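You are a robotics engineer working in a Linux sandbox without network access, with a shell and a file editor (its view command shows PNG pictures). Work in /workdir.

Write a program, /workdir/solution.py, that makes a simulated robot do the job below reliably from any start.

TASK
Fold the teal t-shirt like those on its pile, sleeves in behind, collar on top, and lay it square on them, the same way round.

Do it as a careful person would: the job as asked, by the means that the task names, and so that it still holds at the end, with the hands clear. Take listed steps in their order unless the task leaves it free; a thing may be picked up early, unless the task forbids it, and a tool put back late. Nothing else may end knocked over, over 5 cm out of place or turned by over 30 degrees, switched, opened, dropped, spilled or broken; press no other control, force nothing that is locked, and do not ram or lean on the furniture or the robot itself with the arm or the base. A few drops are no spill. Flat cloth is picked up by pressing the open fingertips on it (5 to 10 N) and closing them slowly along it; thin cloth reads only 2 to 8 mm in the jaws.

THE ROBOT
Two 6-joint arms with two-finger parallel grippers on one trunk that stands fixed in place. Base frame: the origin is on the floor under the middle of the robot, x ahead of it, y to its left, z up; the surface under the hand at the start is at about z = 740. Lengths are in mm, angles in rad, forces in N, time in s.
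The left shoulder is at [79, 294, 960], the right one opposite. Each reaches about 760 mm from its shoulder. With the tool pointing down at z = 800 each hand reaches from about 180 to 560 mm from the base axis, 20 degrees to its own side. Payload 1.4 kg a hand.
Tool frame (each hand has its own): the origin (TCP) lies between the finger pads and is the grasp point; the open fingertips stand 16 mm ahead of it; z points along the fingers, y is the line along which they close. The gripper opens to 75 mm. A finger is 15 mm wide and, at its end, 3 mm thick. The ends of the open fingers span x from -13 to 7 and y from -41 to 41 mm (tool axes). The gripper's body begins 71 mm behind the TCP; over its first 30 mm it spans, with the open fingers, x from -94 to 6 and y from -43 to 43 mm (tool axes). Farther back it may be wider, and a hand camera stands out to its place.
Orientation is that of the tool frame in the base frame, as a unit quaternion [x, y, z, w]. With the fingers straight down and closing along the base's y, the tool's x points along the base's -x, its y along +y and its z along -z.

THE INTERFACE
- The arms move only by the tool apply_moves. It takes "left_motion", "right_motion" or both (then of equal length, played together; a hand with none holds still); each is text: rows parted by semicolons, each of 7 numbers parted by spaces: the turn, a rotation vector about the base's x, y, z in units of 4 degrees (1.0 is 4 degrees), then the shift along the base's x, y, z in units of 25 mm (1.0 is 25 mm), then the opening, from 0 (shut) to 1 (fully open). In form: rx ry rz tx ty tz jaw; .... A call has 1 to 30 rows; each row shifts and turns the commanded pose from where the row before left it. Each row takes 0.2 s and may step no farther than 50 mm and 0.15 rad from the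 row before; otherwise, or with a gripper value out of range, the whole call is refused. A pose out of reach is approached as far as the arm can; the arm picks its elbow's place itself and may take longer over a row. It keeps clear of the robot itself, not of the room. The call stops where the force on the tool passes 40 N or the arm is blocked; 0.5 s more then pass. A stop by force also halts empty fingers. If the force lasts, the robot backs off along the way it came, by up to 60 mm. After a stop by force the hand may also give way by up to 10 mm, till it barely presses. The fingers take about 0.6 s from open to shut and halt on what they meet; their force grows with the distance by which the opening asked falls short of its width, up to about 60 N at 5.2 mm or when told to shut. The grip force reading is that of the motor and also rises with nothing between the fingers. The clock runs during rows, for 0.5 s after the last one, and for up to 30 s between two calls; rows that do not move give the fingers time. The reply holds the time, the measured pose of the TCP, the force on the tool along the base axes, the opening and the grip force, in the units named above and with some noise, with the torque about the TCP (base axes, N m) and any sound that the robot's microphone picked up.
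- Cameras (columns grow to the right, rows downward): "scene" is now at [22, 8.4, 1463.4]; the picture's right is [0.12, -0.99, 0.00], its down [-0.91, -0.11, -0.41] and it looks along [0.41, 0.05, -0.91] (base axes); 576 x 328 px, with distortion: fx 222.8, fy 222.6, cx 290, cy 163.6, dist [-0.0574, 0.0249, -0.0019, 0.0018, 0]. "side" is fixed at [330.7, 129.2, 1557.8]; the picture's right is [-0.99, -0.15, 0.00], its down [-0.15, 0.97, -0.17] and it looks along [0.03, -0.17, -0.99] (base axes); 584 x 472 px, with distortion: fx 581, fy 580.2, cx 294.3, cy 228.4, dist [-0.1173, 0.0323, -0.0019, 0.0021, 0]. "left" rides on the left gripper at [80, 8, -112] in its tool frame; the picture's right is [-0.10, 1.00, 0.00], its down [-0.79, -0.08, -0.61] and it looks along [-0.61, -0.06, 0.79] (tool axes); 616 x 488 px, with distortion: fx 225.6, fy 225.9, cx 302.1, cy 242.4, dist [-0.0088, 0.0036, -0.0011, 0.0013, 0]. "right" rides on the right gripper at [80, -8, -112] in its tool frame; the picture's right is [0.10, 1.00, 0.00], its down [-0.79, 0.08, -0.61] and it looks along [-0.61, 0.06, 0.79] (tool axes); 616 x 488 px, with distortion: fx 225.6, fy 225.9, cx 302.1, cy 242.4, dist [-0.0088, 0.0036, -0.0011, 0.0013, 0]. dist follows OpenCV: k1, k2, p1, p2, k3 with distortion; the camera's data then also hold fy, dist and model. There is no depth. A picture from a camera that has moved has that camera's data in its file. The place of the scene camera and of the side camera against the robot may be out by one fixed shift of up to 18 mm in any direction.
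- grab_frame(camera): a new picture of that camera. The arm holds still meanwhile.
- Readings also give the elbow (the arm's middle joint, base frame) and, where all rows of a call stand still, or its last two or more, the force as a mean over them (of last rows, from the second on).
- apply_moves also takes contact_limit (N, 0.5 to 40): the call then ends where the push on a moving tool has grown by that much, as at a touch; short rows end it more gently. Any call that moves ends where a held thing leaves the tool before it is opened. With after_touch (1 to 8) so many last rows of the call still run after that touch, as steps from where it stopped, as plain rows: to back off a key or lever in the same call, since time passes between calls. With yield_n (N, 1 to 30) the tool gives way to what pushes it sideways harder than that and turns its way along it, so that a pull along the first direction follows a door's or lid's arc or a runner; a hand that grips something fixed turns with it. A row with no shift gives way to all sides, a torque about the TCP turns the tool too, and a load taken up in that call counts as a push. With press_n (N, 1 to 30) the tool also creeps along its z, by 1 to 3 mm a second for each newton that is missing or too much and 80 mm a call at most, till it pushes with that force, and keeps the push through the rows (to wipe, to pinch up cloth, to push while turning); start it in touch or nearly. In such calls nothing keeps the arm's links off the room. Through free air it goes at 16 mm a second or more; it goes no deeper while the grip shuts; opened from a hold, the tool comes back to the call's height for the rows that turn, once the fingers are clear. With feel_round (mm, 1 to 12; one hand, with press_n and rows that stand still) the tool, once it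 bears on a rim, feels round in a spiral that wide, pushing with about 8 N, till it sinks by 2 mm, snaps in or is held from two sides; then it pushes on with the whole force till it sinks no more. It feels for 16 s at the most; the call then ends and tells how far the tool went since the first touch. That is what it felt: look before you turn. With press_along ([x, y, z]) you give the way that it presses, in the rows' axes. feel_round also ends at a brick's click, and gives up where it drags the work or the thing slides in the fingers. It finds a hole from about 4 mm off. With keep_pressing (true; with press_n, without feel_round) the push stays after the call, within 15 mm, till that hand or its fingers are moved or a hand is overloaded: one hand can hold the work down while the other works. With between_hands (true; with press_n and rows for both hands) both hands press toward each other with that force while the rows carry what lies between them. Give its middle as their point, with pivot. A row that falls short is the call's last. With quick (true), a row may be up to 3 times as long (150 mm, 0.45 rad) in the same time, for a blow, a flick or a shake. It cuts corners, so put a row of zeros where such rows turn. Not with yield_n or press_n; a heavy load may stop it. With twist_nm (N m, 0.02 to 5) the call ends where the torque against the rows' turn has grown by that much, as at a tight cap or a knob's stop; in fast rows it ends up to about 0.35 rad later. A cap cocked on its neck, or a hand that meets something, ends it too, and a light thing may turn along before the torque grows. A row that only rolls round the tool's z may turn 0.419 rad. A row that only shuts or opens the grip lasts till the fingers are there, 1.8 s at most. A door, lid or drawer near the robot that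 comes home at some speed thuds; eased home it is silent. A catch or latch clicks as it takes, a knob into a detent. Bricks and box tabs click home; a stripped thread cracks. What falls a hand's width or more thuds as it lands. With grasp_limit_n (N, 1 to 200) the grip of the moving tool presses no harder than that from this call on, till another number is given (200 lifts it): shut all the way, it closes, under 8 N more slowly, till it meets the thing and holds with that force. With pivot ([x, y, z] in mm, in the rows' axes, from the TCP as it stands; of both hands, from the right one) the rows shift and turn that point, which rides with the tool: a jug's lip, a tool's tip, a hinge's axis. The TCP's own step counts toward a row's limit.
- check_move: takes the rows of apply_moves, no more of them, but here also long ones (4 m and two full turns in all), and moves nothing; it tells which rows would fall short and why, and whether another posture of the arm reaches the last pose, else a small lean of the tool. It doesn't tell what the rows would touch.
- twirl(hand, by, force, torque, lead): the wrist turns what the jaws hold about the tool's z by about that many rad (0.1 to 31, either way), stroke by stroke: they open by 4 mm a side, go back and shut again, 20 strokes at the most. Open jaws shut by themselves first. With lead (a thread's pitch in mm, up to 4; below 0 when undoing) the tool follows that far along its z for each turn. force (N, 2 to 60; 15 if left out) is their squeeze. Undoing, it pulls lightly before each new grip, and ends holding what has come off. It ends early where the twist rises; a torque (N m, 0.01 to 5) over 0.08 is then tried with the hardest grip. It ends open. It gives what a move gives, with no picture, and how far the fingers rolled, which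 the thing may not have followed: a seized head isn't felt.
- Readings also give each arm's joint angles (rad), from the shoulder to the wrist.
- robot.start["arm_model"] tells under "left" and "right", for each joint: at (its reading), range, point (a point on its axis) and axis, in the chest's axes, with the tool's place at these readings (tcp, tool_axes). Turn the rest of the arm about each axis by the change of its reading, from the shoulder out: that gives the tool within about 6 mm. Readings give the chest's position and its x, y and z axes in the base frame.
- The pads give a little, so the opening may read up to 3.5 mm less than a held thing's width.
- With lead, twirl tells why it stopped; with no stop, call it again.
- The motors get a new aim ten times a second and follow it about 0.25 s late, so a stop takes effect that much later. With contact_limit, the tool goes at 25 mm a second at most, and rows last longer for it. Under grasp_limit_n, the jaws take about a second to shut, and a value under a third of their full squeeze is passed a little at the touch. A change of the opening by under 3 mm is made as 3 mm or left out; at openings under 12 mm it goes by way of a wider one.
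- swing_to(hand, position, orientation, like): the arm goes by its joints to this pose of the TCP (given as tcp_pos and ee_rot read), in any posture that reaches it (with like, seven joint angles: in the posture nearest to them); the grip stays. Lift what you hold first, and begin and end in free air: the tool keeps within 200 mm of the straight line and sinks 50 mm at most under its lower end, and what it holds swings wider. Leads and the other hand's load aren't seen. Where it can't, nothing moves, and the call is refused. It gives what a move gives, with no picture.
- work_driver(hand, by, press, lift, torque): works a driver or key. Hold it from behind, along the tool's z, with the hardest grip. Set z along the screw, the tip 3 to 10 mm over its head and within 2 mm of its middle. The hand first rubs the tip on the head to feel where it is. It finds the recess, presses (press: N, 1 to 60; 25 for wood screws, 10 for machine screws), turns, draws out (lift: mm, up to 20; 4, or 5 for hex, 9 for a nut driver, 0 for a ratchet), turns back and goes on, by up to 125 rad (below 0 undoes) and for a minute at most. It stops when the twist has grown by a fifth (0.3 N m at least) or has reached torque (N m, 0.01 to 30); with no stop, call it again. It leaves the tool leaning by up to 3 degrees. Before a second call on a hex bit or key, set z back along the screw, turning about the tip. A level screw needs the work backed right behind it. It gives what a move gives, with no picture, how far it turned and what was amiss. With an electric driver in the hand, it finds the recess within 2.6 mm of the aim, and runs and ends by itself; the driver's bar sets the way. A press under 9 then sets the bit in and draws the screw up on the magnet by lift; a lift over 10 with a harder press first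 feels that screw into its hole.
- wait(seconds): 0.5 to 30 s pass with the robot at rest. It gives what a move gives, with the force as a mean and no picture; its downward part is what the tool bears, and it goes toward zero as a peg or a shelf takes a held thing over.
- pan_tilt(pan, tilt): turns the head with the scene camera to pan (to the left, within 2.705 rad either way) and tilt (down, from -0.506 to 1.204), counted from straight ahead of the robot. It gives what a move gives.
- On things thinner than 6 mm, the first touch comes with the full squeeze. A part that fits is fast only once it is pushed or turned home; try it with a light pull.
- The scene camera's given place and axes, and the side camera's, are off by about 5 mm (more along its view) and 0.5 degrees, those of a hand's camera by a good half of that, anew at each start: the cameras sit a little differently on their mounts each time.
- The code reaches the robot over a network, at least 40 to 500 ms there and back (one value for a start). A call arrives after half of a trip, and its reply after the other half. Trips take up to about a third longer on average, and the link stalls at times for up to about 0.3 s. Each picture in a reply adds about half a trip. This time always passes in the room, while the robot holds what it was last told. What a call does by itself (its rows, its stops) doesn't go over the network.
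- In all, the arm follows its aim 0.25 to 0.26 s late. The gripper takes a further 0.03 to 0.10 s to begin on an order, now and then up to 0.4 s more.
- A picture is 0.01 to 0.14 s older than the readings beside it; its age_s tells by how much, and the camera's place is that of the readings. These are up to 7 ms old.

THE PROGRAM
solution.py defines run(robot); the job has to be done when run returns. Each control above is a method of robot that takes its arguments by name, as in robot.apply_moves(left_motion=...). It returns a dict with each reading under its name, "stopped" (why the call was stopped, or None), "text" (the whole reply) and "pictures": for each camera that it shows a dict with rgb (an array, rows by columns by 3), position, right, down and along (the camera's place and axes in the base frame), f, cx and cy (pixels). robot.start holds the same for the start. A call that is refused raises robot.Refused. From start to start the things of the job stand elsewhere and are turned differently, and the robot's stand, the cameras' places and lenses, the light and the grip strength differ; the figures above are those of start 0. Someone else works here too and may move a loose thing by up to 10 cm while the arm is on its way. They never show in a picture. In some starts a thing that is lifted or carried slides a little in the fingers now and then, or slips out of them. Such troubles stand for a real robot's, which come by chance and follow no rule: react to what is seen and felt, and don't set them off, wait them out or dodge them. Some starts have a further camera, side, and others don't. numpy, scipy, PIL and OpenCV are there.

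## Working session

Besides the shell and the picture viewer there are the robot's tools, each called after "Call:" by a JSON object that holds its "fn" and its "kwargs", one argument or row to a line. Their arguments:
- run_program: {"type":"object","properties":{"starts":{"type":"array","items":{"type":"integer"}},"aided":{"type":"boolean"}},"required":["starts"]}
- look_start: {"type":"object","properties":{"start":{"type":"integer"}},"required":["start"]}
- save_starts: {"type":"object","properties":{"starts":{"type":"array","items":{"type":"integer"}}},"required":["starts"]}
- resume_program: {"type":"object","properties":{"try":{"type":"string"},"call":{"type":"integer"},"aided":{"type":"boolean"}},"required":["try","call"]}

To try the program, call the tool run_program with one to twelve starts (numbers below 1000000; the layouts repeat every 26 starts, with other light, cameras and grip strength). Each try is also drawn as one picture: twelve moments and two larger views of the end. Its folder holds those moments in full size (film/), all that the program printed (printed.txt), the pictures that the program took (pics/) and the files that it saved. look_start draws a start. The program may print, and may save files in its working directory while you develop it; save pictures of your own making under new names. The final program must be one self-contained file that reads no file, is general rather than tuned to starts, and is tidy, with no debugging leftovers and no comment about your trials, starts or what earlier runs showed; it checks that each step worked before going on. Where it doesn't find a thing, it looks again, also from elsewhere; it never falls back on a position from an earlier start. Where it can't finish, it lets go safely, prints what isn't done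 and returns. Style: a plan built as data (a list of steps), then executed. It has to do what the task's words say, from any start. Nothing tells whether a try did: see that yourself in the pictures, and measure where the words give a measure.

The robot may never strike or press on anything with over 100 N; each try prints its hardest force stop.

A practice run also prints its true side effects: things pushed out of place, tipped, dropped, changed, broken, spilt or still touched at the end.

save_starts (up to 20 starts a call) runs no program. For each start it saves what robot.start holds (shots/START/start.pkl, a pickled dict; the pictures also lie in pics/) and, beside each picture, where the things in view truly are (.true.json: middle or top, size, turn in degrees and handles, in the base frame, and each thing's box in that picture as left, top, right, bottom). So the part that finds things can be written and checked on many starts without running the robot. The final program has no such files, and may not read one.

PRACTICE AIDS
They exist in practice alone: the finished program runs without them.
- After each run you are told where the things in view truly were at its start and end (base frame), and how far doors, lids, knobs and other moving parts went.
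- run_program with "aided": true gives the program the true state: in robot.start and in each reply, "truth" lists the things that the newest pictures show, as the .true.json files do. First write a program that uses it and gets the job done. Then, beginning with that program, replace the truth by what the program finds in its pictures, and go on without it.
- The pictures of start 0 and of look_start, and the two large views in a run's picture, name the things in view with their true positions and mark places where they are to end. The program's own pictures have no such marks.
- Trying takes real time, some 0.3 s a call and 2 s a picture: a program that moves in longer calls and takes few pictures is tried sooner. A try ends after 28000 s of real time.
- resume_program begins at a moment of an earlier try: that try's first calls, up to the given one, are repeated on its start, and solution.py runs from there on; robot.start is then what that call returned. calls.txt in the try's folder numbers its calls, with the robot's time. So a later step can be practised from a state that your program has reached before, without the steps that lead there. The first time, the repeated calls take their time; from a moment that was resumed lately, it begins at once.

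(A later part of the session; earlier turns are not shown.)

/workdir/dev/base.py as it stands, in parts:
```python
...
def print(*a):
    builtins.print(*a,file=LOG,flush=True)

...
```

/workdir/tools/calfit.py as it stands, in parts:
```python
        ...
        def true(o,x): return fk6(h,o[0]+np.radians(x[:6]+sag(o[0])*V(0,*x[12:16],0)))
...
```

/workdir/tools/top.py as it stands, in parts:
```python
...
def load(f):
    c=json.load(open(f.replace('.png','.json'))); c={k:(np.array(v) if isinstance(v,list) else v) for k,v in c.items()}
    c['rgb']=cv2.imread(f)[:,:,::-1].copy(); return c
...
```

```bash
cd /workdir && cat src/e_job.py
```

```text
# ---------------------------------------------------------------- pinching and carrying

class Grip:
    """A pinch: one finger stays on `spot` while the other closes on it from the bearing `outward`."""

    def __init__(self, spot, outward, axes, opening, z=TABLE):
        self.spot, self.outward, self.axes, self.opening, self.z = spot, heading(outward), axes, opening, z

    def waypoint(self, height):
        return at(self.spot + self.outward * self.opening / 2, self.z + heel(self.axes) + height), self.axes, self.opening


def heel(axes):
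    """How far the corners of leaning fingertips stand below their middle."""
    return max(13 * axes[2, 0], -7 * axes[2, 0])


def room(hand, tips, axes):
    return min(slack(hand, tip, axes) for tip in tips)


def best_of(choices, room_of):
    """The first choice that leaves room, or else the least cramped one."""
    best = (-np.inf, None)
    for choice in choices:
        space = room_of(choice)
        if space >= 0:
            return choice
        if space > best[0]:
            best = (space, choice)
    return best[1]


def fitting(hand, tips, choices):
    """The first of some tool axes with which the hand gets to all the places."""
    return best_of(choices, lambda axes: room(hand, tips, axes))


def nearest_first(values, wish):
    return sorted(values, key=lambda value: abs(value - wish))


def level_axes(hand, tips, yaw, lean=0):
    """Tool axes that keep both fingertips level, leaning about the line between them as near to `lean` as can be."""
    return fitting(hand, tips, (hand_pose(yaw, t, yaw) for t in nearest_first(range(-40, 52, 2), lean)))


LEANS = np.array([hand_pose(0, t, d) @ FINGERS_DOWN.T for t in range(0, 60, 5) for d in range(0, 360, 15) if t or not d])


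def free_axes(hand, tips, yaw, wish):
    """Tool axes of a given yaw, leaning any way, as near to the wish as can be."""
    choices = LEANS @ hand_pose(yaw)
    return fitting(hand, tips, choices[np.argsort(-np.sum(choices * wish, (1, 2)))])


def rolled_axes(hand, tips, axes, line, wish=0):
    """Tool axes turned about a level line, as near to the wished angle as can be. That doesn't twist a held edge."""
    return fitting(hand, tips, (turn(-t * at(line, 0)) @ axes for t in nearest_first(range(-40, 64, 2), wish)))


def arc(start, end, count, height=0.5):
    """Waypoints with shut jaws along half an ellipse, `height` times as high as half its span."""
    (a, axes), (b, last_axes) = start, end
    spin = Rot.from_matrix(last_axes @ axes.T).as_rotvec(degrees=True)
    way = []
    for f in np.arange(1, count + 1) / count:
        tip = a + (b - a) * (1 - np.cos(np.pi * f)) / 2
        tip[2] = a[2] + (b[2] - a[2]) * min(1, f * 2.6) + height * np.linalg.norm((b - a)[:2]) / 2 * np.sin(np.pi * f)
        way.append((tip, turn(f * spin) @ axes, 0))
    return way


def glide(start, end, f):
    """The frame a part f of the way from one frame to another, by an even turn about one point."""
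    swing = wrap(end.yaw - start.yaw)
    chord = f * np.sinc(f * swing / 360) / np.sinc(swing / 360) * (end.origin - start.origin)
    return Frame(Frame(start.origin, (f - 1) * swing / 2).xy(*chord), start.yaw + f * swing)


# ---------------------------------------------------------------- the job

HEAD_POSE = dict(pan=-0.22, tilt=1.05)
# Poses from which the left hand looks at the flat shirt, mirrored for the right: x, y, z, yaw, lean, toward.
SURVEY = [(330, 170, 900, -15, 0, 0), (400, 190, 850, -70, 25, -90), (540, 260, 880, -85, 15, 20),
          (650, 170, 880, -80, 42, -15), (560, 160, 840, 0, 22, -10), (350, 150, 880, 40, 8, 180)]
HEM_PLACE = vec(252, 0)         # with its hem here, both hands reach all of the shirt
PILE_PLACE = vec(420, -190)     # with its middle here, both hands reach over the pile
CUFF = (332, 238)               # where a sleeve is taken, in the shirt's frame
SLEEVE_REST = (350, -52)        # and where it is let go
DIAGONAL = 40                   # between a folded shirt's side and its diagonal
TRAIL = 180                     # from a dragged corner to the point about which the folded shirt swings


class Job:
    """The robot, what is known of the shirt and the pile, and the steps that fold the one onto the other."""

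    def __init__(self, robot):
        self.rig = Rig(robot)
        self.head_error = np.zeros(6)
        self.shirt = self.packet = self.pile = self.base = self.home = None
        self.halves = {"left": SHIRT_HALF, "right": SHIRT_HALF}

    # ------------------------------------------------------------ looking

    def head_view(self):
        view = View(self.rig.picture("scene"))
        view.position, view.axes = view.position + self.head_error[:3], turn(self.head_error[3:]) @ view.axes
        return view

    def hand_view(self, hand):
        view = View(self.rig.picture(hand))
        view.position, view.axes = hand_camera(hand, self.rig.reading(hand), view, self.rig.model[hand])
        return view

    def outline(self):
        return joined(self.halves["left"], self.halves["right"])

    def on_pile(self, places):
        return np.linalg.norm(places - middle(self.pile), axis=-1) < 140

    def survey(self):
        rig = self.rig
        rig.park()
        rig.reply = rig.robot.pan_tilt(**HEAD_POSE)
        head = View(rig.picture("scene"))
        shirt = fit_frame(head.edges(), SHIRT, search(head, SHIRT, CLOTH)[0])
        sights = []
        for x, y, z, yaw, lean, toward in SURVEY:
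            rig.swing({h: (vec(x, s * y, z), hand_pose(s * yaw, lean, s * toward), JAW_MAX) for h, s in SIDE.items()}, hold=1)
            for hand in HANDS:
                view = View(rig.picture(hand))
                seen = camera_over_shirt(view, shirt, (20, 4))
                if seen:
                    sights.append((hand, rig.reading(hand), view, seen))
        rig.model, self.head_error, self.shirt = calibrate(head, shirt, sights)
        rig.park()
        self.find_pile(self.head_view(), self.shirt, SHIRT)

    def find_pile(self, view, frame, outline):
        """Finds the pile anywhere but under an outline. Its print lies toward the folded edge."""
        def covered(places):
            return outline.distance(frame.to_local(places.reshape(-1, 2))).reshape(places.shape[:2]) < 20

        found = search(view, BOX, TABLE + 21, covered, range(-90, 90, 5))[0]
        motif = motif_points(view, found, PILE_TOP)
        if len(motif) < 150:
            raise Trouble("no pile of folded shirts is in view")
        quarters = np.round(bearing((LENGTH / 2, 0) - motif.mean(0)) / 90)
        self.pile, self.base = fit_pile(view, around(middle(found), wrap(found.yaw + 90 * quarters)))

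    def find_shirt(self, view):
        outline = self.outline()
        self.shirt = search(view, outline, CLOTH + 2, self.on_pile, self.shirt.yaw + np.arange(-30, 31, 3))[0]
        self.track(view, lambda u, v: u > -50)

    def track(self, view, keep):
        """Follows the shirt by the parts of its outline that `keep` picks by their u and v."""
        points = view.edges()
        local = self.shirt.to_local(points)
        points = points[keep(*local.T) & (np.abs(self.outline().distance(local)) < 45)]
        self.shirt = fit_frame(thinned(points, 300), self.outline(), self.shirt, (20, 5, 2))

    def find_packet(self, view):
        found = search(view, BOX, TABLE + 12, self.on_pile, self.packet.yaw + np.arange(-40, 41, 5))[0]
        points = view.edges(TABLE + 8)
        local = found.to_local(points)
        self.packet = fit_frame(points[(np.abs(BOX.distance(local)) < 30) & (local[:, 0] < 190)], BOX, found, (10, 4))

    # ------------------------------------------------------------ taking hold and letting go

    def pinch(self, grips):
        """Presses the open fingertips on the cloth and closes them along it. True if every hand holds cloth."""
        rig, press = self.rig, dict(press_n=7, press_along=[0, 0, -1])
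        rig.move({h: [g.waypoint(32)] for h, g in grips.items()})
        rig.move({h: [g.waypoint(9)] for h, g in grips.items()}, step=12)
        for _ in range(4):
            rig.play({h: [(*rig.aim[h], g.opening)] * 4 for h, g in grips.items()}, **press)
            if all(rig.push(h) > 3 for h in grips):
                break
        rows = {}
        for hand, grip in grips.items():
            tip, axes = rig.aim[hand]
            rows[hand] = [(tip - at(grip.outward, 0) * (grip.opening - max(opening, 4)) / 2, axes, opening)
                          for opening in (*np.linspace(grip.opening, 14, 5)[1:], 0, 0, 0, 0)]
        rig.play(rows, **press)
        for hand in grips:
            rig.aim[hand][0][2] = rig.reading(hand)[0][2] - 1.5      # pressing has moved the aim
        return all(rig.holds(h) for h in grips)

    def let_go(self, sweeps, opening=36):
        """Opens the jaws, strokes the edge that stood between them flat, and takes the hands up and away."""
        rig, ways = self.rig, {}
        rig.move({h: [(*rig.pose(h), opening)] for h in sweeps})
        for hand, sweep in sweeps.items():
            tip, axes = rig.pose(hand)
            tips = [tip + at(sweep, z) for z in (2, 32, 85)]
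            leans = LEANS @ axes
            ways[hand] = [(t, fitting(hand, [t], leans), opening) for t in tips]
        rig.move(ways, step=16)
        rig.park(sweeps)

    # ------------------------------------------------------------ bringing the shirt within reach

    def work_place(self):
        """Where the flat shirt is to lie: in the middle, or as far beside that as the pile demands."""
        places = (Frame(HEM_PLACE + (0, y), 0) for y in range(0, 200, 10))
        return best_of(places, lambda f: BOX.distance(self.pile.to_local(f.to_world(SHIRT.points[::10]))).min() - 50)

    def side_grip(self, hand, shirt, u, v):
        spot = shirt.xy(u, SIDE[hand] * v)
        outside = spot + SIDE[hand] * 18 * shirt.v
        axes = level_axes(hand, [at(spot, TABLE), at(outside, TABLE + 90)], shirt.yaw)
        return Grip(spot, shirt.yaw + SIDE[hand] * 90, axes, 36)

    def centre_shirt(self):
        rig = self.rig
        self.find_shirt(self.head_view())
        start, goal = self.shirt, self.work_place()
        leading = 230 + 4 * (goal.xy(240, 0) - start.xy(240, 0)) @ start.u
        spots = sorted([CUFF] + [(u, 146) for u in range(30, 231, 40)], key=lambda spot: abs(spot[0] - leading))
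        u, v = best_of(spots, lambda spot: min(slack(h, *self.side_grip(h, f, *spot).waypoint(z)[:2])
                                               for h in HANDS for f in (start, goal) for z in (0, 70)))
        grips = {h: self.side_grip(h, start, u, v) for h in HANDS}
        rig.swing({h: g.waypoint(70) for h, g in grips.items()}, hold=1)
        self.pinch(grips)
        ways = {h: [] for h in HANDS}
        for f in np.linspace(0, 1, 7):
            frame = glide(start, goal, f)
            for hand, side in SIDE.items():
                axes = self.side_grip(hand, frame, u, v).axes
                ways[hand].append((at(frame.xy(u, side * (v + 2)), TABLE + 10 + heel(axes)), axes, 0))
        rig.move(ways, step=14)
        self.let_go({h: s * 25 * goal.v for h, s in SIDE.items()}, 30)
        self.shirt = goal

    # ------------------------------------------------------------ folding

    def fold_side(self, hand):
        """Draws the sleeve low across the back, which takes the whole side with it."""
        rig, side = self.rig, SIDE[hand]
        self.find_shirt(self.head_view())
        rig.swing({hand: self.side_grip(hand, self.shirt, *CUFF).waypoint(90)}, hold=1)
        self.track(self.hand_view(hand), lambda u, v: (side * v > 0) & (u > 100))
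        shirt = self.shirt
        self.pinch({hand: self.side_grip(hand, shirt, *CUFF)})
        target, sweep = at(shirt.xy(SLEEVE_REST[0], side * SLEEVE_REST[1]), TABLE + 14), -side * 36 * shirt.v
        axes = free_axes(hand, [target], shirt.yaw, hand_pose(shirt.yaw, 30, shirt.yaw + side * 90))
        rig.move({hand: arc(rig.pose(hand), (target, axes), 14)})
        self.let_go({hand: sweep}, 16)
        self.halves[hand] = STRIP_HALF

    def strip_middle(self, view, u):
        """The v of the middle between the strip's sides, near a given u."""
        along, across = self.shirt.to_local(view.edges(CLOTH + 3)).T
        sides = [across[(np.abs(along - u) < 30) & (np.abs(s * across - 92) < 35)] for s in (1, -1)]
        return np.mean([np.median(side) for side in sides]) if all(map(len, sides)) else 0.0

    def fold_in_half(self):
        rig, view = self.rig, self.head_view()
        self.find_shirt(view)
        shirt, grips, ways = self.shirt, {}, {}
        hem, shoulders = self.strip_middle(view, 40), self.strip_middle(view, 385)
        for hand, side in SIDE.items():
            spot = shirt.xy(26, hem + side * 70)
            tips = [at(spot - 20 * shirt.u, TABLE + z) for z in (0, 60)]
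            grips[hand] = Grip(spot, shirt.yaw + 180, level_axes(hand, tips, shirt.yaw - side * 90, 25), 40, TABLE + 3)
        rig.swing({h: g.waypoint(70) for h, g in grips.items()}, hold=1)
        self.pinch(grips)
        for hand, side in SIDE.items():
            target = at(shirt.xy(396, shoulders + side * 71), TABLE + 26)
            axes = rolled_axes(hand, [target, target + at(36 * shirt.u, 0)], grips[hand].axes, shirt.v)
            ways[hand] = arc(rig.pose(hand), (target, axes), 20)
        rig.move(ways)
        self.let_go({h: 36 * shirt.u for h in HANDS})
        self.packet = Frame(shirt.xy(452 - LENGTH, 0), shirt.yaw)

    # ------------------------------------------------------------ turning the folded shirt

    def turn_packet(self):
        """Drags the folded shirt by a corner, like a trailer, till its folded edge points away from the robot."""
        rig, hand = self.rig, "left"
        self.find_packet(self.head_view())
        diagonal = Frame(self.packet.xy(0, WIDTH / 2), self.packet.yaw - DIAGONAL)
        spot = diagonal.xy(42, 0)
        axes = level_axes(hand, [at(spot, TABLE), at(spot, TABLE + 80)], diagonal.yaw + 90)
        grip = Grip(spot, diagonal.yaw + 180, axes, 54, TABLE + 4)
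        rig.swing({hand: grip.waypoint(70)}, hold=1)
        self.pinch({hand: grip})
        hitch, yaw, path = diagonal.xy(36, 0), diagonal.yaw, []
        for corner in (vec(248, 85), vec(248, 240)):
            for place in np.linspace(hitch, corner, int(np.linalg.norm(corner - hitch) / 18) + 2)[1:]:
                yaw += wrap(bearing(hitch + TRAIL * heading(yaw) - place) - yaw)
                hitch = place
                path.append((hitch, yaw))
        axle = hitch + TRAIL * heading(yaw)
        path += [(axle - TRAIL * heading(a), a) for a in np.arange(yaw, -187 - DIAGONAL, -6)[1:]]
        way = []
        for hitch, yaw in path:
            tip, radial = at(hitch, TABLE + 22), bearing(hitch - ARM_BASE[hand][:2])
            roll = np.clip(yaw + 90, radial - 106, radial + 106)
            way.append((tip, fitting(hand, [tip], (hand_pose(roll, t, radial) for t in nearest_first(range(-30, 50, 3), 0))), 0))
        rig.move({hand: way}, step=22)
        self.let_go({hand: -30 * heading(yaw)})
        self.packet = Frame(Frame(hitch - 36 * heading(yaw), yaw + DIAGONAL).xy(0, -WIDTH / 2), yaw + DIAGONAL)

    # ------------------------------------------------------------ sliding the pile

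    def slide_pile(self, goal):
        """Pushes the lowest shirt's side with both fingertips, leaning so that nothing above it is touched."""
        rig, hand, start = self.rig, "right", self.base
        du, dv = start.to_local(middle(glide(start, goal, 0.01))) - (LENGTH / 2, 0)
        way, swing = np.sign(dv), np.radians(wrap(goal.yaw - start.yaw)) * 0.01
        u = LENGTH / 2 + np.clip((6400 * way * swing - WIDTH / 2 * du) / abs(dv), -62, 62)
        stations = [(0, 32, 75), (0, 32, 0)] + [(f, 0, 0) for f in np.linspace(0, 1, 7)] + [(1, 32, 0), (1, 32, 100)]

        def waypoints(style):
            facing, lean, tilt = style
            result = []
            for f, back, up in stations:
                frame = glide(start, goal, f)
                axes = turn(-tilt * at(frame.v, 0)) @ hand_pose(frame.yaw - facing * way * 90, lean, frame.yaw + way * 90)
                ahead = (7 if facing > 0 else 13) * np.cos(np.radians(lean))
                opening = 20 / max(abs(axes[2, 1]), 20 / JAW_MAX)       # the higher fingertip must touch too
                z = TABLE + 5 + heel(axes) + opening / 2 * abs(axes[2, 1]) + up
                result.append((at(frame.xy(u, -way * (WIDTH / 2 + ahead + back)), z), axes, opening))
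            return result

        leanings = [(22, 0), (22, 8), (12, 0), (12, 8), (22, 15), (12, 15), (3, 0), (3, 8), (3, 15), (3, 22), (0, 28), (-12, 28)]
        styles = [(facing, lean + (35 if facing < 0 else 0), tilt) for lean, tilt in leanings for facing in (1, -1)]
        self.style = best_of(styles, lambda style: min(slack(hand, *w[:2]) for w in waypoints(style)))
        route = waypoints(self.style)
        rig.swing({hand: route[0]}, hold=1)
        rig.move({hand: route[1:2]}, step=20)
        rig.move({hand: route[2:-2]}, step=12)
        rig.move({hand: route[-2:]}, step=25)
        rig.park([hand])
        self.pile = self.base = goal

    def fetch_pile(self):
        self.find_pile(self.head_view(), self.packet, BOX)
        self.home = self.base
        yaw, (x, y) = np.clip(self.home.yaw, -5, 5), middle(self.home)
        straight = x - (PILE_PLACE[1] - y) * np.tan(np.radians(yaw + self.home.yaw) / 2)
        self.slide_pile(around(vec(np.clip(straight, PILE_PLACE[0] - 30, PILE_PLACE[0] + 30), PILE_PLACE[1]), yaw))

    def return_pile(self):
        self.slide_pile(self.home)

    # ------------------------------------------------------------ laying the shirt on the pile

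    def lay_on_pile(self):
        """Lifts the shirt by its folded edge and lays it on the pile from the collar on, which turns it face up."""
        rig, view = self.rig, self.head_view()
        self.pile, self.base = fit_pile(view, self.pile)
        self.find_packet(view)
        edge, pile, grips = Frame(self.packet.origin, wrap(self.packet.yaw + 180)), self.pile, {}
        for hand, side in SIDE.items():
            spot = edge.xy(-34, side * 68)
            tips = [at(spot + 27 * edge.u, TABLE + z) for z in (0, 60)]
            grips[hand] = Grip(spot, edge.yaw, level_axes(hand, tips, edge.yaw - side * 90, 25), 54, TABLE + 4)
        rig.swing({h: g.waypoint(70) for h, g in grips.items()}, hold=1)
        self.pinch(grips)

        def carry(stations, step):
            ways = {h: [] for h in HANDS}
            for frame, u, z, roll in stations:
                for hand, side in SIDE.items():
                    tip, axes = at(frame.xy(u, side * 69), z), turn((frame.yaw - edge.yaw) * UP) @ grips[hand].axes
                    ways[hand].append((tip, rolled_axes(hand, [tip], axes, frame.v, roll), 0))
            rig.move(ways, step=step)

        high, lifted, over = PILE_TOP + 250, Frame(edge.xy(-110, 0), edge.yaw), Frame(pile.xy(225, 0), pile.yaw)
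        carry([(edge, -45, TABLE + 50, 0), (edge, -100, TABLE + 160, 0)]
              + [(glide(lifted, over, f), 0, high, 0) for f in (0, 0.25, 0.5, 0.75, 1, 1, 1, 1)], 22)
        self.head_view()
        carry([(pile, u, PILE_TOP + z, roll) for u, z, roll in ((225, 215, 0), (160, 125, 5), (90, 55, 15), (40, 22, 20))], 14)
        self.let_go({h: -33 * pile.u for h in HANDS})


PLAN = [("look the table over", Job.survey, ()),
        ("draw the shirt within reach", Job.centre_shirt, ()),
        ("fold the left side in", Job.fold_side, ("left",)),
        ("fold the right side in", Job.fold_side, ("right",)),
        ("fold the hem up to the collar", Job.fold_in_half, ()),
        ("turn the folded shirt round", Job.turn_packet, ()),
        ("slide the pile within reach", Job.fetch_pile, ()),
        ("lay the shirt on the pile", Job.lay_on_pile, ()),
        ("slide the pile back", Job.return_pile, ())]


def run(robot):
    job = Job(robot)
    for name, step, arguments in PLAN:
        step(job, *arguments)
```

```bash
cd /workdir && cat src/d_vision.py; cat dev/x8.py dev/hook.py build.sh
```

```text
# ---------------------------------------------------------------- seeing

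class View:
    """A picture with its camera's place. Finds the teal cloth and its edges against the table."""

    def __init__(self, picture):
        self.rgb = np.asarray(picture["rgb"], np.float32)
        self.position = vec(*picture["position"])
        self.axes = np.array([picture[k] for k in ("right", "down", "along")], float).T
        self.lens = np.array([[picture["f"], 0, picture["cx"]], [0, picture.get("fy", picture["f"]), picture["cy"]], [0, 0, 1]])
        self.dist = vec(*picture.get("dist", np.zeros(5)))
        red, green, blue = cv2.split(cv2.GaussianBlur(self.rgb, (0, 0), 0.7))
        self.light = (red + green + blue) / 3
        tealness, warmth = (green - red) / (green + red + 20), (red - blue) / (red + blue + 20)
        cloth = (tealness > 0.08) & (blue > 0.7 * green) & (blue < 1.25 * green)
        cloth = cv2.morphologyEx(cloth.astype(np.uint8), cv2.MORPH_OPEN, np.ones((3, 3))) > 0
        beside = (cv2.dilate(cloth.astype(np.uint8), np.ones((19, 19))) > 0) & (tealness < 0.02) & (warmth > 0.05)
        if cloth.sum() < 50 or beside.sum() < 50:
            self.teal = np.full(red.shape, -1, np.float32)
            self.wood = self.garment = self.motif = np.zeros(red.shape, bool)
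            return
        high, low = np.median(tealness[cloth]), np.median(tealness[beside])
        self.teal = (2 * tealness - high - low) / (high - low)       # +1 on the cloth, -1 on the table
        self.teal[cv2.dilate(cloth.astype(np.uint8), np.ones((5, 5))) == 0] = -1
        self.wood = (warmth > 0.45 * np.median(warmth[beside])) & (self.light > 0.45 * np.median(self.light[beside]))
        self.motif = filled(self.teal > 0, cv2.convexHull) & (self.teal < 0) & (blue > 1.25 * np.median(blue[beside]))
        self.garment = filled((self.teal > 0) | self.motif)
        self.wood &= ~self.garment

    def edge_pixels(self):
        """Places in the picture where the cloth ends and the table shows beside it."""
        fine = cv2.resize(self.teal, None, fx=3, fy=3, interpolation=cv2.INTER_LINEAR)
        found = [np.zeros((0, 2))]
        for contour in cv2.findContours((fine > 0).astype(np.uint8), cv2.RETR_EXTERNAL, cv2.CHAIN_APPROX_NONE)[0]:
            if cv2.contourArea(contour) < 2500:
                continue
            line = (contour[:, 0] + 0.5) / 3 - 0.5
            along = np.roll(line, -5, 0) - np.roll(line, 5, 0)
            outward = np.c_[-along[:, 1], along[:, 0]] / np.maximum(np.linalg.norm(along, axis=1), 1e-6)[:, None]
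            column, row = np.round(line + 3.5 * outward).astype(int).T
            inside = (column > 0) & (row > 0) & (column < self.teal.shape[1] - 1) & (row < self.teal.shape[0] - 1)
            inside[inside] = self.wood[row[inside], column[inside]]
            found.append((line + outward / 6)[inside][::2])
        return np.vstack(found)

    def rays(self, pixels):
        """Directions of pixels in the camera's axes."""
        if not len(pixels):
            return np.zeros((0, 3))
        flat = cv2.undistortPoints(np.asarray(pixels, float)[:, None], self.lens, self.dist)[:, 0]
        return np.c_[flat, np.ones(len(flat))]

    def pixels(self, points):
        x, y, z = np.moveaxis((points - self.position) @ self.axes, -1, 0)
        x, y = x / np.maximum(z, 1), y / np.maximum(z, 1)
        r = np.minimum(x * x + y * y, 4)
        k1, k2, p1, p2, k3 = self.dist
        scale = 1 + r * (k1 + r * (k2 + r * k3))
        return np.stack([self.lens[0, 2] + self.lens[0, 0] * (x * scale + 2 * p1 * x * y + p2 * (r + 2 * x * x)),
                         self.lens[1, 2] + self.lens[1, 1] * (y * scale + 2 * p2 * x * y + p1 * (r + 2 * y * y))], -1)

    def edges(self, z=CLOTH):
        """The cloth's edge points, taken to lie at height z."""
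        return meet_level(self.position, self.rays(self.edge_pixels()) @ self.axes.T, z)[0]

    def sample(self, image, xy, z, outside=0.0):
        """An image's values at an array of points at height z."""
        where = self.pixels(np.concatenate([xy, np.full(xy.shape[:-1] + (1,), z)], -1)).astype(np.float32)
        return cv2.remap(np.asarray(image, np.float32), where[..., 0], where[..., 1], cv2.INTER_LINEAR,
                         borderMode=cv2.BORDER_CONSTANT, borderValue=outside)


def filled(mask, shape=lambda contour: contour):
    """A mask with each of its patches filled out to its outline, or to a shape made from that."""
    result = np.zeros(mask.shape, np.uint8)
    for contour in cv2.findContours(mask.astype(np.uint8), cv2.RETR_EXTERNAL, cv2.CHAIN_APPROX_SIMPLE)[0]:
        cv2.fillPoly(result, [shape(contour)], 1)
    return result > 0


def meet_level(origin, directions, z):
    """Where rays meet the level z, and how long they are there."""
    depth = (z - origin[2]) / np.minimum(directions[:, 2], -0.05)
    return origin[:2] + directions[:, :2] * depth[:, None], depth * np.linalg.norm(directions, axis=1)


def motif_points(view, frame, z):
    """Where the shirts' bright print shows within a hand's width of a folded shirt, in its frame."""
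    local = grid(Frame((0, 0), 0), np.arange(-50, 280, 2.0), np.arange(-140, 140, 2.0))
    return local[view.sample(view.motif, frame.to_world(local), z) > 0.5]


def grid(frame, us, vs):
    return frame.to_world(np.stack(np.meshgrid(us, vs, indexing="ij"), -1))


def search(view, outline, z, ignore=None, yaws=range(-180, 180, 6)):
    """The frame in which an outline is best filled with cloth and free of it around, and how well (up to 1)."""
    cell, world = 5.0, Frame((0, 0), 0)
    xs, ys = np.arange(-150, 1250, cell), np.arange(-1150, 1000, cell)
    places = grid(world, xs, ys)
    seen = view.sample(np.where(view.garment, 1, np.where(view.wood, -1, 0)), places, z)
    if ignore is not None:
        seen[ignore(places)] = 0
    centre = (outline.corners.min(0) + outline.corners.max(0)) / 2
    radius = int(np.max(np.linalg.norm(outline.corners - centre, axis=1)) / cell) + 7
    best = (-np.inf, None)
    for yaw in yaws:
        shape = np.zeros((2 * radius + 1,) * 2, np.uint8)
        corners = Frame((0, 0), yaw).to_world(outline.corners - centre) / cell + radius
        cv2.fillPoly(shape, [np.round(corners[:, ::-1]).astype(np.int32)], 1)
        kernel = 2.0 * shape - cv2.dilate(shape, np.ones((11, 11)))
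        _, score, _, (j, i) = cv2.minMaxLoc(cv2.matchTemplate(seen, kernel.astype(np.float32), cv2.TM_CCORR))
        score /= np.abs(kernel).sum()
        if score > best[0]:
            best = (score, Frame(Frame(places[i + radius, j + radius], yaw).xy(*-centre), yaw))
    return best[1], best[0]


def robust_fit(residuals, start, scales):
    """Least squares that heeds outliers less and less."""
    for scale in scales:
        result = least_squares(residuals, start, loss="cauchy", f_scale=scale, max_nfev=12)
        start = result.x
    return result


def fit_frame(points, outline, guess, scales=(8, 2)):
    x = robust_fit(lambda x: outline.distance(Frame(x[:2], x[2]).to_local(points)), vec(*guess.origin, guess.yaw), scales).x
    return Frame(x[:2], x[2])


def thinned(rows, count):
    return rows[np.linspace(0, len(rows) - 1, min(count, len(rows))).astype(int)]


def fit_pile(view, guess):
    """The frames of the pile's upper and lower shirt, from their joint outline and the upper one's print."""
    rays = view.rays(view.edge_pixels()) @ view.axes.T
    upper, lower = (meet_level(view.position, rays, z)[0] for z in (PILE_TOP - 8, TABLE + 9))
    near = np.minimum(FOLDED.distance(guess.to_local(upper)), FOLDED.distance(guess.to_local(lower))) < 30
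    motif = motif_points(view, guess, PILE_TOP)
    if near.sum() < 80 or len(motif) < 150:
        raise Trouble("the pile is not in plain view")
    upper, lower, motif = thinned(upper[near], 200), thinned(lower[near], 200), guess.to_world(motif.mean(0))

    def residuals(x):
        top, bottom = around(x[:2], x[2]), around(x[3:5], x[5])
        gaps = np.minimum(FOLDED.distance(top.to_local(upper)), FOLDED.distance(bottom.to_local(lower)))
        return np.r_[gaps, np.full(40, top.to_local(motif)[1]), (x[:3] - x[3:]) * (0.3, 0.3, 1)]

    x = robust_fit(residuals, np.tile([*middle(guess), guess.yaw], 2), (12, 3)).x
    return around(x[:2], x[2]), around(x[3:5], x[5])


def camera_over_shirt(view, shirt, prior):
    """The camera's place and axes in the shirt's frame, from its outline, with their covariance; None if unsure."""
    rays = view.rays(view.edge_pixels())
    points, depth = meet_level(view.position, rays @ view.axes.T, CLOTH)
    rays = thinned(rays[(np.abs(SHIRT.distance(shirt.to_local(points))) < 25 + depth * prior[1] / 25) & (depth < 1200)], 220)
    if len(rays) < 60:
        return None
    back = turn(-shirt.yaw * UP)
    position, axes = back @ (view.position - at(shirt.origin, 0)), back @ view.axes

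    def residuals(x):
        points, depth = meet_level(position + x[:3], rays @ (turn(x[3:]) @ axes).T, CLOTH)
        return np.r_[SHIRT.distance(points) * view.lens[0, 0] / depth, x[:3] / prior[0], x[3:] / prior[1]]

    result = robust_fit(residuals, np.zeros(6), (15, 4, 0.7))
    if np.mean(np.abs(result.fun[:-6]) < 0.8) < 0.6:
        return None
    return position + result.x[:3], turn(result.x[3:]) @ axes, 2 * np.linalg.inv(result.jac.T @ result.jac)


# ---------------------------------------------------------------- calibration

ARM_PRIOR = vec(0.9, 2, 2.5, 3, 1.6, 3, 0.5, 0.4, 3, 2, 3, 0.3, 0.3, 0.3)
ARM_USUAL = vec(0, -1, 1, -1.5, 0, 0, 0.4, 0.2, 0, 0, 0, 0, 0, 0)
HEAD_PRIOR = vec(11, 11, 11, 0.5, 0.5, 0.5)


def hand_camera(hand, read, view, model):
    """The true place and axes of a hand's camera, given the pose that the motors read."""
    q = inverse(hand, *read)[0]
    tip, axes, _ = forward(hand, q + joint_error(q, model))
    return (tip + axes @ (read[1].T @ (view.position - read[0]) + model[8:11]),
            axes @ turn(model[11:14]) @ read[1].T @ view.axes)


def calibrate(head_view, shirt, sights):
    """Fits the errors of both arms and of the head's camera to views of the flat shirt.

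    A sight is (hand, pose as read, view, result of camera_over_shirt)."""
    head = camera_over_shirt(head_view, shirt, (12, 0.6))
    if head is None:
        raise Trouble("the shirt's outline is not that of a t-shirt lying flat")

    def whitener(seen, noise):
        return np.linalg.inv(np.linalg.cholesky(seen[2] + np.diag(np.repeat(noise, 3) ** 2)))

    def misfit(position, axes, frame, seen):
        back = turn(-frame[2] * UP)
        return np.r_[back @ (position - at(frame, 0)) - seen[0],
                     Rot.from_matrix(back @ axes @ seen[1].T).as_rotvec(degrees=True)]

    head_weight, weights = whitener(head, (0.2, 0.02)), [whitener(s[3], (1.8, 0.3)) for s in sights]

    def residuals(x):
        models = {"left": x[9:23], "right": x[23:37]}
        parts = [head_weight @ misfit(head_view.position + x[3:6], turn(x[6:9]) @ head_view.axes, x[:3], head)]
        parts += [weight @ misfit(*hand_camera(hand, read, view, models[hand]), x[:3], seen)
                  for (hand, read, view, seen), weight in zip(sights, weights)]
        return np.concatenate(parts + [x[3:9] / HEAD_PRIOR] + [(m - ARM_USUAL) / ARM_PRIOR for m in models.values()])

    x = least_squares(residuals, np.r_[shirt.origin, shirt.yaw, np.zeros(6), ARM_USUAL, ARM_USUAL],
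                      loss="soft_l1", f_scale=2, x_scale="jac", max_nfev=12).x
    return {"left": x[9:23], "right": x[23:37]}, x[3:9], Frame(x[:2], x[2])

def lay_j(self,h=135,out=325,back=((290,140),(230,150),(170,150),(105,120),(40,64))):
    rig, view = self.rig, self.head_view()
    self.pile, self.base = fit_pile(view, self.pile); self.find_packet(view)
    edge, pile, grips = Frame(self.packet.origin, wrap(self.packet.yaw + 180)), self.pile, {}
    for hand, side in SIDE.items():
        spot = edge.xy(-34, side * 68)
        tips = [at(spot + 27 * edge.u, TABLE + z) for z in (0, 60)]
        grips[hand] = Grip(spot, edge.yaw, level_axes(hand, tips, edge.yaw - side * 90, 25), 54, TABLE + 4)
    rig.swing({h: g.waypoint(70) for h, g in grips.items()}, hold=1)
    self.pinch(grips)
    def carry(stations, step):
        ways = {h: [] for h in HANDS}
        for frame, u, z, roll in stations:
            for hand, side in SIDE.items():
                tip, axes = at(frame.xy(u, side * 69), TABLE+z), turn((frame.yaw - edge.yaw) * UP) @ grips[hand].axes
                ways[hand].append((tip, rolled_axes(hand, [tip], axes, frame.v, roll), 0))
        log('   slack',[min(round(slack(h,*w[:2])) for w in ways[h]) for h in HANDS])
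        rig.move(ways, step=step)
    over=Frame(pile.xy(out,0),pile.yaw); beside=Frame(pile.xy(out,pile.to_local(edge.origin)[1]),pile.yaw)
    start=Frame(edge.xy(-30,0),edge.yaw)
    carry([(start,0,30,0),(glide(start,beside,.5),0,85,0),(beside,0,h,0)]+[(glide(beside,over,f),0,h,0) for f in (.25,.5,.75,1,1,1)],16); self.head_view()
    carry([(pile,u,z,0) for u,z in back[:3]],14); self.head_view()
    carry([(pile,u,z,r) for (u,z),r in zip(back[3:],(10,20))],14)
    self.let_go({h: -33 * pile.u for h in HANDS})
def run(robot):
    n=which_pile(robot); dev_run(robot,[('lay',lay_j,())],SS[n])


# ================= DEV ONLY
import time as _time, builtins as _b
np.set_printoptions(precision=1, suppress=True, linewidth=250)
_LOG = open('log.txt', 'w')
def log(*a): _b.print(*a, file=_LOG, flush=True)
class Spy:
    def __init__(s, robot, n0=0): s.r = robot; s.start = robot.start; s.Refused = robot.Refused; s.n = n0; s.truth = robot.start.get('truth'); s.job = None
    def __getattr__(s, name):
        f = getattr(s.r, name)
        def call(**k):
            import sys
            fr = sys._getframe(1); who = []
            while fr and len(who) < 5:
                if fr.f_code.co_name not in ('play', 'move', 'picture', '<dictcomp>', '<listcomp>'): who.append(fr.f_code.co_name)
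                fr = fr.f_back
            L = f(**k); s.n += 1; s.truth = L.get('truth', s.truth)
            o = f"[{s.n}] {'<'.join(who[:2])} {k.get('camera', '')}"
            if 't' in L:
                o += f" t={L['t']:.0f}"
                for h in HANDS:
                    if h + '_motion' in k:
                        rig = s.job.rig; R = Rot.from_quat(L[h + '_ee_rot']).as_matrix(); p = np.array(L[h + '_tcp_pos']) + R @ TCP_TO_TIP
                        o += f" |{h[0]}{k[h + '_motion'].count(';') + 1} {rig.to_true(h, p, R)[0].round()} e{(p - rig.aim[h][0]).round()} F{np.round(L[h + '_ft_force'])} w{L[h + '_gripper_width']} g{L[h + '_grasp_force']:.0f}".replace('. ', ' ').replace('.]', ']')
                if L.get('stopped'): o += ' STOP ' + str(L['stopped'])
                for l in L['text'].split('\n'):
                    if not l.startswith(('stops so', 't:', 'left_', 'right_', 'left joints', 'right joints', 'chest', 'head pan')) and l.strip() and not L.get('stopped'): o += '\n     >> ' + l[:200]
            log(o)
            return L
        return call
FR=('shirt','packet','pile','base','home')
def say(job):
    sp = job.rig.robot
    log('   est', '; '.join(f"{k} {(getattr(job,k).origin if k in ('shirt','packet') else middle(getattr(job,k))).round()} {getattr(job,k).yaw:.0f}" for k in FR if getattr(job,k,None)), getattr(job,'style',''))
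    for t in sp.truth or []:
        if t['name'] == 'teal t-shirt': log('   truth', {k: t[k] for k in ('own_corners', 'neck', 'top_z') if k in t})
        elif t['name'].startswith('folded'): log('   truth pile', t['centre'], t['yaw']+90)
def dump(job):
    log('STATE', repr(dict(model={h: job.rig.model[h].round(3).tolist() for h in HANDS}, head=job.head_error.round(3).tolist(),
        **{k:getattr(job,k) and [*getattr(job,k).origin.round(1).tolist(), round(float(getattr(job,k).yaw), 2)] for k in FR}, halves={h:job.halves[h] is SHIRT_HALF for h in HANDS}, n=job.rig.robot.n,
        aim={h: (job.rig.aim[h][0].round(3).tolist(), Rot.from_matrix(job.rig.aim[h][1]).as_quat().round(6).tolist()) for h in HANDS})))
def restore(job, S):
    job.rig.model = {h: np.array(S['model'][h]) for h in HANDS}; job.head_error = np.array(S['head']); job.halves={h:SHIRT_HALF if f else STRIP_HALF for h,f in S['halves'].items()}
    for k in FR: setattr(job,k,S[k] and Frame(S[k][:2],S[k][2]))
    job.rig.aim = {h: (np.array(S['aim'][h][0]), Rot.from_quat(S['aim'][h][1]).as_matrix()) for h in HANDS}; job.rig.robot.n = S['n']
def side(job):
    job.rig.picture('scene'); _T=job.rig.robot.r.wait(seconds=0.5); job.rig.robot.n+=1; job.rig.robot.truth=_T.get('truth',job.rig.robot.truth)
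    try: job.rig.picture('side')
    except Exception as e: pass
def dev_run(robot, plan, S=None):
    t0 = _time.time(); sp = Spy(robot); job = sp.job = Job(sp)
    if S: restore(job, S)
    say(job)
    for name, step, arguments in plan:
        log('==', name); c = _time.process_time()
        try: step(job, *arguments)
        except Trouble as e: log('TROUBLE', e); _b.print('TROUBLE', name, e); break
        except Exception as e:
            import traceback; log(traceback.format_exc()); _b.print('BUG', name, repr(e)[:100]); break
        dump(job); side(job); say(job); log('   cpu %.1f' % (_time.process_time() - c))
    log('wall', _time.time() - t0)
    return job
def run(robot): dev_run(robot, PLAN)
#!/bin/bash
# build.sh [extra dev files...]
cd /workdir; cat src/[a-z]_*.py "$@" > solution.py; python3 -c "import ast;ast.parse(open('solution.py').read())"
```

View /workdir/start0/pics/000_scene.png

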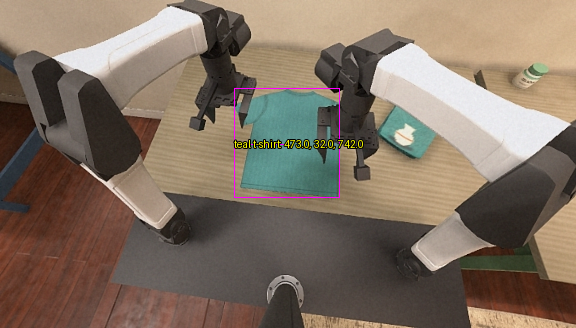

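```bash
cd /workdir && ls runs | tail -8; cut -c1-230 runs/023_start3/log.txt | grep -v STATE | tail -22; cat tools/lays.py tools/lay.py tools/dry.py dev/fake.py dev/which.py dev/mkall.py; grep -h -o "STOP .*" runs/01[6-9]*/log.txt runs/02*/log.txt | cut -c1-90 | sed 's/[0-9.]\+/N/g' | sort | uniq -c
```

```text
019_start20
019_start3
019_start6
019_start9
020_start9
021_start3
022_start6
023_start3
[107] pinch<lay_j  t=208 |l2 [557 116 758] e[-3  1  2] F[-1  0 -0] w54.2 g0 |r2 [520 -14 755] e[-1  1 -0] F[ 0 -0 -1] w54.0 g0
[108] pinch<lay_j  t=210 |l4 [541 121 747] e[-19   6  -9] F[-1 -0  3] w54.2 g0 |r4 [520 -13 747] e[-0  2 -9] F[-1 -1  4] w54.0 g0
[109] pinch<lay_j  t=212 |l8 [526 123 738] e[-10   1 -19] F[ 3 -1 14] w7.7 g12 |r8 [508  -4 746] e[ 12   4 -10] F[ 1 -2  7] w7.7 g12
   slack [1, 1]
[110] carry<lay_j  t=219 |l30 [ 571 -128  868] e[-21   6  -8] F[-2 -1  0] w7.2 g10 |r30 [ 581 -267  867] e[-1  4 -8] F[ 1  0 -0] w7.2 g10
[111] carry<lay_j  t=220 |l1 [ 571 -128  868] e[-21   6  -8] F[-0  1  0] w7.2 g9 |r1 [ 581 -267  867] e[-1  4 -8] F[1 1 0] w7.2 g9
[112] head_view<lay_j scene
   slack [4, 4]
[113] carry<lay_j  t=224 |l13 [ 420 -119  882] e[-18   3  -9] F[ 2 -4  0] w7.2 g9 |r13 [ 428 -256  883] e[ 0  4 -7] F[ 2  2 -1] w7.2 g8
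[114] head_view<lay_j scene
   slack [32, 23]
[115] carry<lay_j  t=228 |l13 [ 295 -113  800] e[-13  -0  -4] F[ 2 -2  3] w7.4 g11 |r13 [ 302 -245  801] e[ 3  6 -3] F[2 1 0] w7.2 g9
[116] let_go<lay_j  t=230 |l1 [ 289 -106  796] e[-19   7  -8] F[0 0 0] w36.5 g0 |r1 [ 300 -247  800] e[ 2  4 -4] F[ 2  0 -0] w36.2 g0
[117] let_go<lay_j  t=232 |l9 [ 254 -103  879] e[-21   8 -10] F[-0  1 -0] w36.5 g0 |r9 [ 265 -249  882] e[-1 -0 -7] F[1 0 0] w36.2 g0
[118] swing<park  t=238 |l23 [261 460 941] e[-20   6  -9] F[-1  0 -0] w40.6 g0 |r23 [ 143 -556  944] e[-1  1 -6] F[-0  1 -1] w40.3 g0
[119] swing<park  t=239 |l1 [283 455 950] e[ 2 -0  0] F[1 0 0] w40.6 g0
[120] side<dev_run scene
[122] side<dev_run side
   est shirt [250.  -5.] 0; packet [547.  48.] -197; pile [ 378. -187.] -4; base [ 380. -211.] -12; home [ 385. -453.] 19 
   truth {'own_corners': [[479.0, -99.0, 784.0], [473.0, -203.0, 785.0], [392.0, -106.0, 805.0], [401.0, -234.0, 803.0]], 'neck': [482.0, -164.0, 787.0], 'top_z': 817.0}
   cpu 0.6
wall 267.7450497150421
exec(open('/workdir/tools/steps.py').read().split("if __name__")[0])
from res import rect
ims=[]
for d in sys.argv[1:]:
    F=pics(d,'scene'); S=states(d)[-1]; row=[cv2.resize(cv2.imread(f)[50:230,200:380],(330,330),interpolation=cv2.INTER_CUBIC) for f in F[-3:-1]]
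    c='side' if pics(d,'side') else 'scene'
    row.append(rect(cam(pics(d,c)[-1],S),np.array(S['pile'][:2]),S['pile'][2],795,(280,-50),(140,-140))); ims.append(np.hstack(row))
    print(d,*[re.sub(' +',' ',l[:170]) for l in open(f'runs/{d}/log.txt') if 'slack' in l or 'pinch<' in l and '8 [' in l or 'STOP' in l or 'TROU' in l],sep='')
    print(*[l for l in open(f'runs/{d}/log.txt') if 'truth' in l or ' est ' in l][-4:],sep='')
ims+=[0*ims[0]]*(len(ims)%2 if len(ims)>1 else 0)
cv2.imwrite('view/a.png',ims[0] if len(ims)==1 else np.vstack([np.hstack(ims[i:i+2]) for i in range(0,len(ims),2)]))
import json,numpy as np
exec(''.join(open(f).read() for f in sorted(__import__('glob').glob('/workdir/src/[a-z]_*.py'))))
np.set_printoptions(precision=1,suppress=True,linewidth=200)
def layout(n):
    t=json.load(open(f'/workdir/shots/{n}/pics/000_scene.true.json'))['things'][0]; oc=np.array(t['own_corners']); O=(oc[0]+oc[1])[:2]/2
    return Frame(O,bearing(np.array(t['neck'])[:2]-O))
import sys,glob; sys.path.insert(0,'/workdir/tools')
from top import load
from mont import mont
def states(d): return [eval(l[6:]) for l in open(f'/workdir/runs/{d}/log.txt') if l.startswith('STATE')]
def pics(d,c): return sorted(f for f in glob.glob(f'/workdir/runs/{d}/pics/*_{c}.png') if '/000_' not in f)
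def headview(f,S):
    v=View(load(f)); e=np.array(S['head']); v.position=v.position+e[:3]; v.axes=turn(e[3:])@v.axes; return v
"""kinematic dry run with ideal vision: least slack and arm gap per step"""
exec(open('/workdir/tools/lay.py').read())
exec(open('/workdir/dev/fake.py').read().split("if __name__")[0])
import os
PILES={0:(520,-360,-25),13:(490,-560,5),18:(420,-540,15),20:(546,-430,-28)}
def true_pile(n):
    if n in PILES: return around(vec(*PILES[n][:2]),PILES[n][2])
    T=[t for c in ('scene','side') if os.path.exists(f'/workdir/shots/{n}/pics/000_{c}.true.json') for t in json.load(open(f'/workdir/shots/{n}/pics/000_{c}.true.json'))['things'] if t['name'].startswith('folded')]
    return around(vec(*T[0]['centre'][:2]),T[0]['yaw']+90)
if __name__=='__main__':
  for n in map(int,sys.argv[1:] or range(26)):
    R=Fake(n); job=Job(R); rig=job.rig; rig.park(); job.shirt=layout(n); job.pile=job.base=true_pile(n)
    for k in ('head_view','hand_view','find_shirt','track','find_packet','find_pile'): setattr(job,k,lambda *a:None)
    job.strip_middle=lambda *a:0; fit_pile=lambda v,g:(g,g)
    play=rig.play; rec=[]
    def spy(rows,**o):
        cur=dict(rig.aim)
        for i in range(len(next(iter(rows.values())))):
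            for h in rows: cur[h]=rows[h][i][:2]
            rec.append((min(slack(h,*cur[h]) for h in rows),gap_between(*[balls(h,inverse(h,*cur[h])[0]) for h in HANDS])))
        return play(rows,**o)
    rig.play=spy; o=f'{n:2d}'
    for name,step,a in PLAN[1:]:
        rec.clear()
        try: step(job,*a)
        except Trouble: o+=" TR"
        if step.__name__=='fold_side' and a[0]=='right': job.shirt=Frame(job.shirt.origin+(18,10),3)
        m=np.min(rec,0); o+=f' |{m[0]:4.0f}{m[1]:4.0f}'
        if 'pile' in step.__name__ and 'lay' not in step.__name__: o+=' %2d %2d %2d'%job.style
    print(o,round(R.st['t']),job.packet.origin.round(),round(job.packet.yaw))
"""dry run: ideal arm, static truth"""
import pickle,json,sys,numpy as np,runpy,copy
from scipy.spatial.transform import Rotation as Rot
class Fake:
    class Refused(Exception): pass
    def __init__(s,n,truth=None):
        s.start=pickle.load(open(f'/workdir/shots/{n}/start.pkl','rb'))
        s.start['truth']=json.load(open(f'/workdir/shots/{n}/pics/000_scene.true.json'))['things']; s.start['text']=''
        s.st=dict(s.start)
    def apply_moves(s,**k):
        for h in('left','right'):
            if h+'_motion' not in k: continue
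            rows=np.array([[float(x) for x in r.split()] for r in k[h+'_motion'].split(';')]); assert len(rows)<=30
            p=np.array(s.st[h+'_tcp_pos']);R=Rot.from_quat(s.st[h+'_ee_rot'])
            for r in rows:
                assert np.linalg.norm(r[3:6])<=2,r
                assert np.radians(4*np.linalg.norm(r[:3]))<=.15,r
                assert 0<=r[6]<=1
                p=p+25*r[3:6];R=Rot.from_rotvec(np.radians(4*r[:3]))*R
            s.st[h+'_tcp_pos']=p.tolist();s.st[h+'_ee_rot']=R.as_quat().tolist();s.st[h+'_ft_force']=[0,0,7. if 'press_n' in k else 0];s.st[h+'_gripper_width']=max(3,75*r[6])
        s.st['t']+=.2*len(rows)+.7
        return dict(s.st)
    def grab_frame(s,camera): return dict(s.st)
    def pan_tilt(s,**k): return dict(s.st)
if __name__=='__main__':
    runpy.run_path('/workdir/solution.py')['run'](Fake(int(sys.argv[1])))
KEYS={(222.8, 290.0): 0, (242.8, 290.0): 1, (232.6, 290.0): 2, (261.1, 290.0): 3, (255.2, 290.0): 4, (220.3, 290.0): 5, (216.4, 290.0): 6, (247.4, 290.0): 7, (226.2, 290.0): 8, (273.5, 290.0): 9, (275.5, 290.0): 10, (224.3, 290.0): 11, (248.9, 290.0): 12, (236.2, 290.0): 13, (240.4, 290.0): 14, (286.6, 290.0): 15, (242.7, 290.0): 16, (234.9, 290.0): 17, (277.6, 290.0): 18, (263.6, 290.0): 19, (259.9, 290.0): 20, (288.2, 290.0): 21, (247.7, 290.0): 22, (231.9, 290.0): 23, (209.6, 290.0): 24, (224.5, 290.0): 25, (208.5, 290.0): 26, (214.8, 290.0): 27, (285.2, 290.0): 28}
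def which(robot):
    p=robot.start["pictures"]["scene"]; return KEYS.get((p["f"],p["cx"]))
import sys
# mkall.py NNN index starts -> SS dict of states, picked at run time by the hands' readings
out={}
for s in sys.argv[3].split(','):
    L=[l for l in open(f'/workdir/runs/{sys.argv[1]}_start{s}/log.txt') if l.startswith('STATE')]
    out[int(s)]=S=eval(L[int(sys.argv[2])][6:]); print(s,'call',S['n'],file=sys.stderr)
print('SS =',out)
print('''def which_pile(robot):
    j=Job(robot); return min(SS,key=lambda n:sum(np.linalg.norm(j.rig.reading(h)[0]-SS[n]['aim'][h][0]) for h in HANDS))''')
      1 STOP stopped in row N (left hand): the force on the tool passed its limit at N N (the rea
      2 STOP stopped in row N (right hand): the force on the tool passed its limit at N N (the r
      2 STOP stopped in row N (right hand): the force on the tool passed its limit at N N (the re
```

```bash
cd /workdir && python3 - <<'E'
import json,glob
for s in range(26):
    f=sorted(glob.glob(f'shots/{s}/pics/*scene*.true.json'))
    if not f: print(s,'none'); continue
    T=json.load(open(f[0])); T=T if isinstance(T,list) else T.get('things',T)
    if s==0: print(json.dumps(T)[:1500])
    print(s,[(t['name'][:14],[round(c) for c in t.get('centre',t.get('top',[0,0]))[:2]],round(t.get('yaw',0)+90)) for t in T if t['name']!='teal t-shirt'])
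E
```

```text
[{"name": "teal t-shirt", "centre": [473.0, 32.0, 742.0], "corners": [[239.0, 195.0, 742.0], [245.0, -138.0, 742.0], [592.0, -218.0, 743.0], [583.0, 287.0, 743.0]], "top_z": 748.0, "own_corners": [[245.0, -138.0, 742.0], [239.0, 195.0, 742.0], [583.0, 287.0, 743.0], [592.0, -218.0, 743.0]], "lies_open": 1.0, "neck": [676.0, 36.0, 742.0], "box": [234, 88, 339, 197]}]
0 []
1 [('folded teal t-', [403, -489], 31), ('folded teal t-', [408, -484], 28)]
2 [('folded teal t-', [441, -503], 20), ('folded teal t-', [450, -494], 18)]
3 [('folded teal t-', [382, -457], 23), ('folded teal t-', [390, -450], 21)]
4 [('folded teal t-', [352, -499], 2), ('folded teal t-', [362, -494], -1)]
5 [('folded teal t-', [457, -447], -14), ('folded teal t-', [466, -447], -16)]
6 [('folded teal t-', [424, -302], -19), ('folded teal t-', [434, -300], -22)]
7 [('folded teal t-', [498, -426], -18), ('folded teal t-', [507, -424], -20)]
8 [('folded teal t-', [456, -390], 23), ('folded teal t-', [464, -382], 20)]
9 [('folded teal t-', [423, -406], -27), ('folded teal t-', [432, -403], -29)]
10 [('folded teal t-', [508, -469], -12), ('folded teal t-', [518, -471], -15)]
11 [('folded teal t-', [325, -495], 18), ('folded teal t-', [334, -484], 16)]
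12 [('folded teal t-', [463, -567], -18)]
13 []
14 [('folded teal t-', [397, -492], 23), ('folded teal t-', [405, -485], 21)]
15 [('folded teal t-', [427, -409], -14)]
16 [('folded teal t-', [391, -522], 0), ('folded teal t-', [401, -519], -2)]
17 [('folded teal t-', [381, -488], -15), ('folded teal t-', [390, -487], -18)]
18 []
19 [('folded teal t-', [403, -380], 16), ('folded teal t-', [413, -368], 13)]
20 []
21 [('folded teal t-', [397, -353], -21), ('folded teal t-', [406, -350], -23)]
22 [('folded teal t-', [460, -399], 5), ('folded teal t-', [472, -392], 3)]
23 [('folded teal t-', [523, -467], 10), ('folded teal t-', [534, -455], 8)]
24 [('folded teal t-', [360, -378], 4), ('folded teal t-', [372, -371], 1)]
25 [('folded teal t-', [428, -429], -25), ('folded teal t-', [437, -425], -28)]
```

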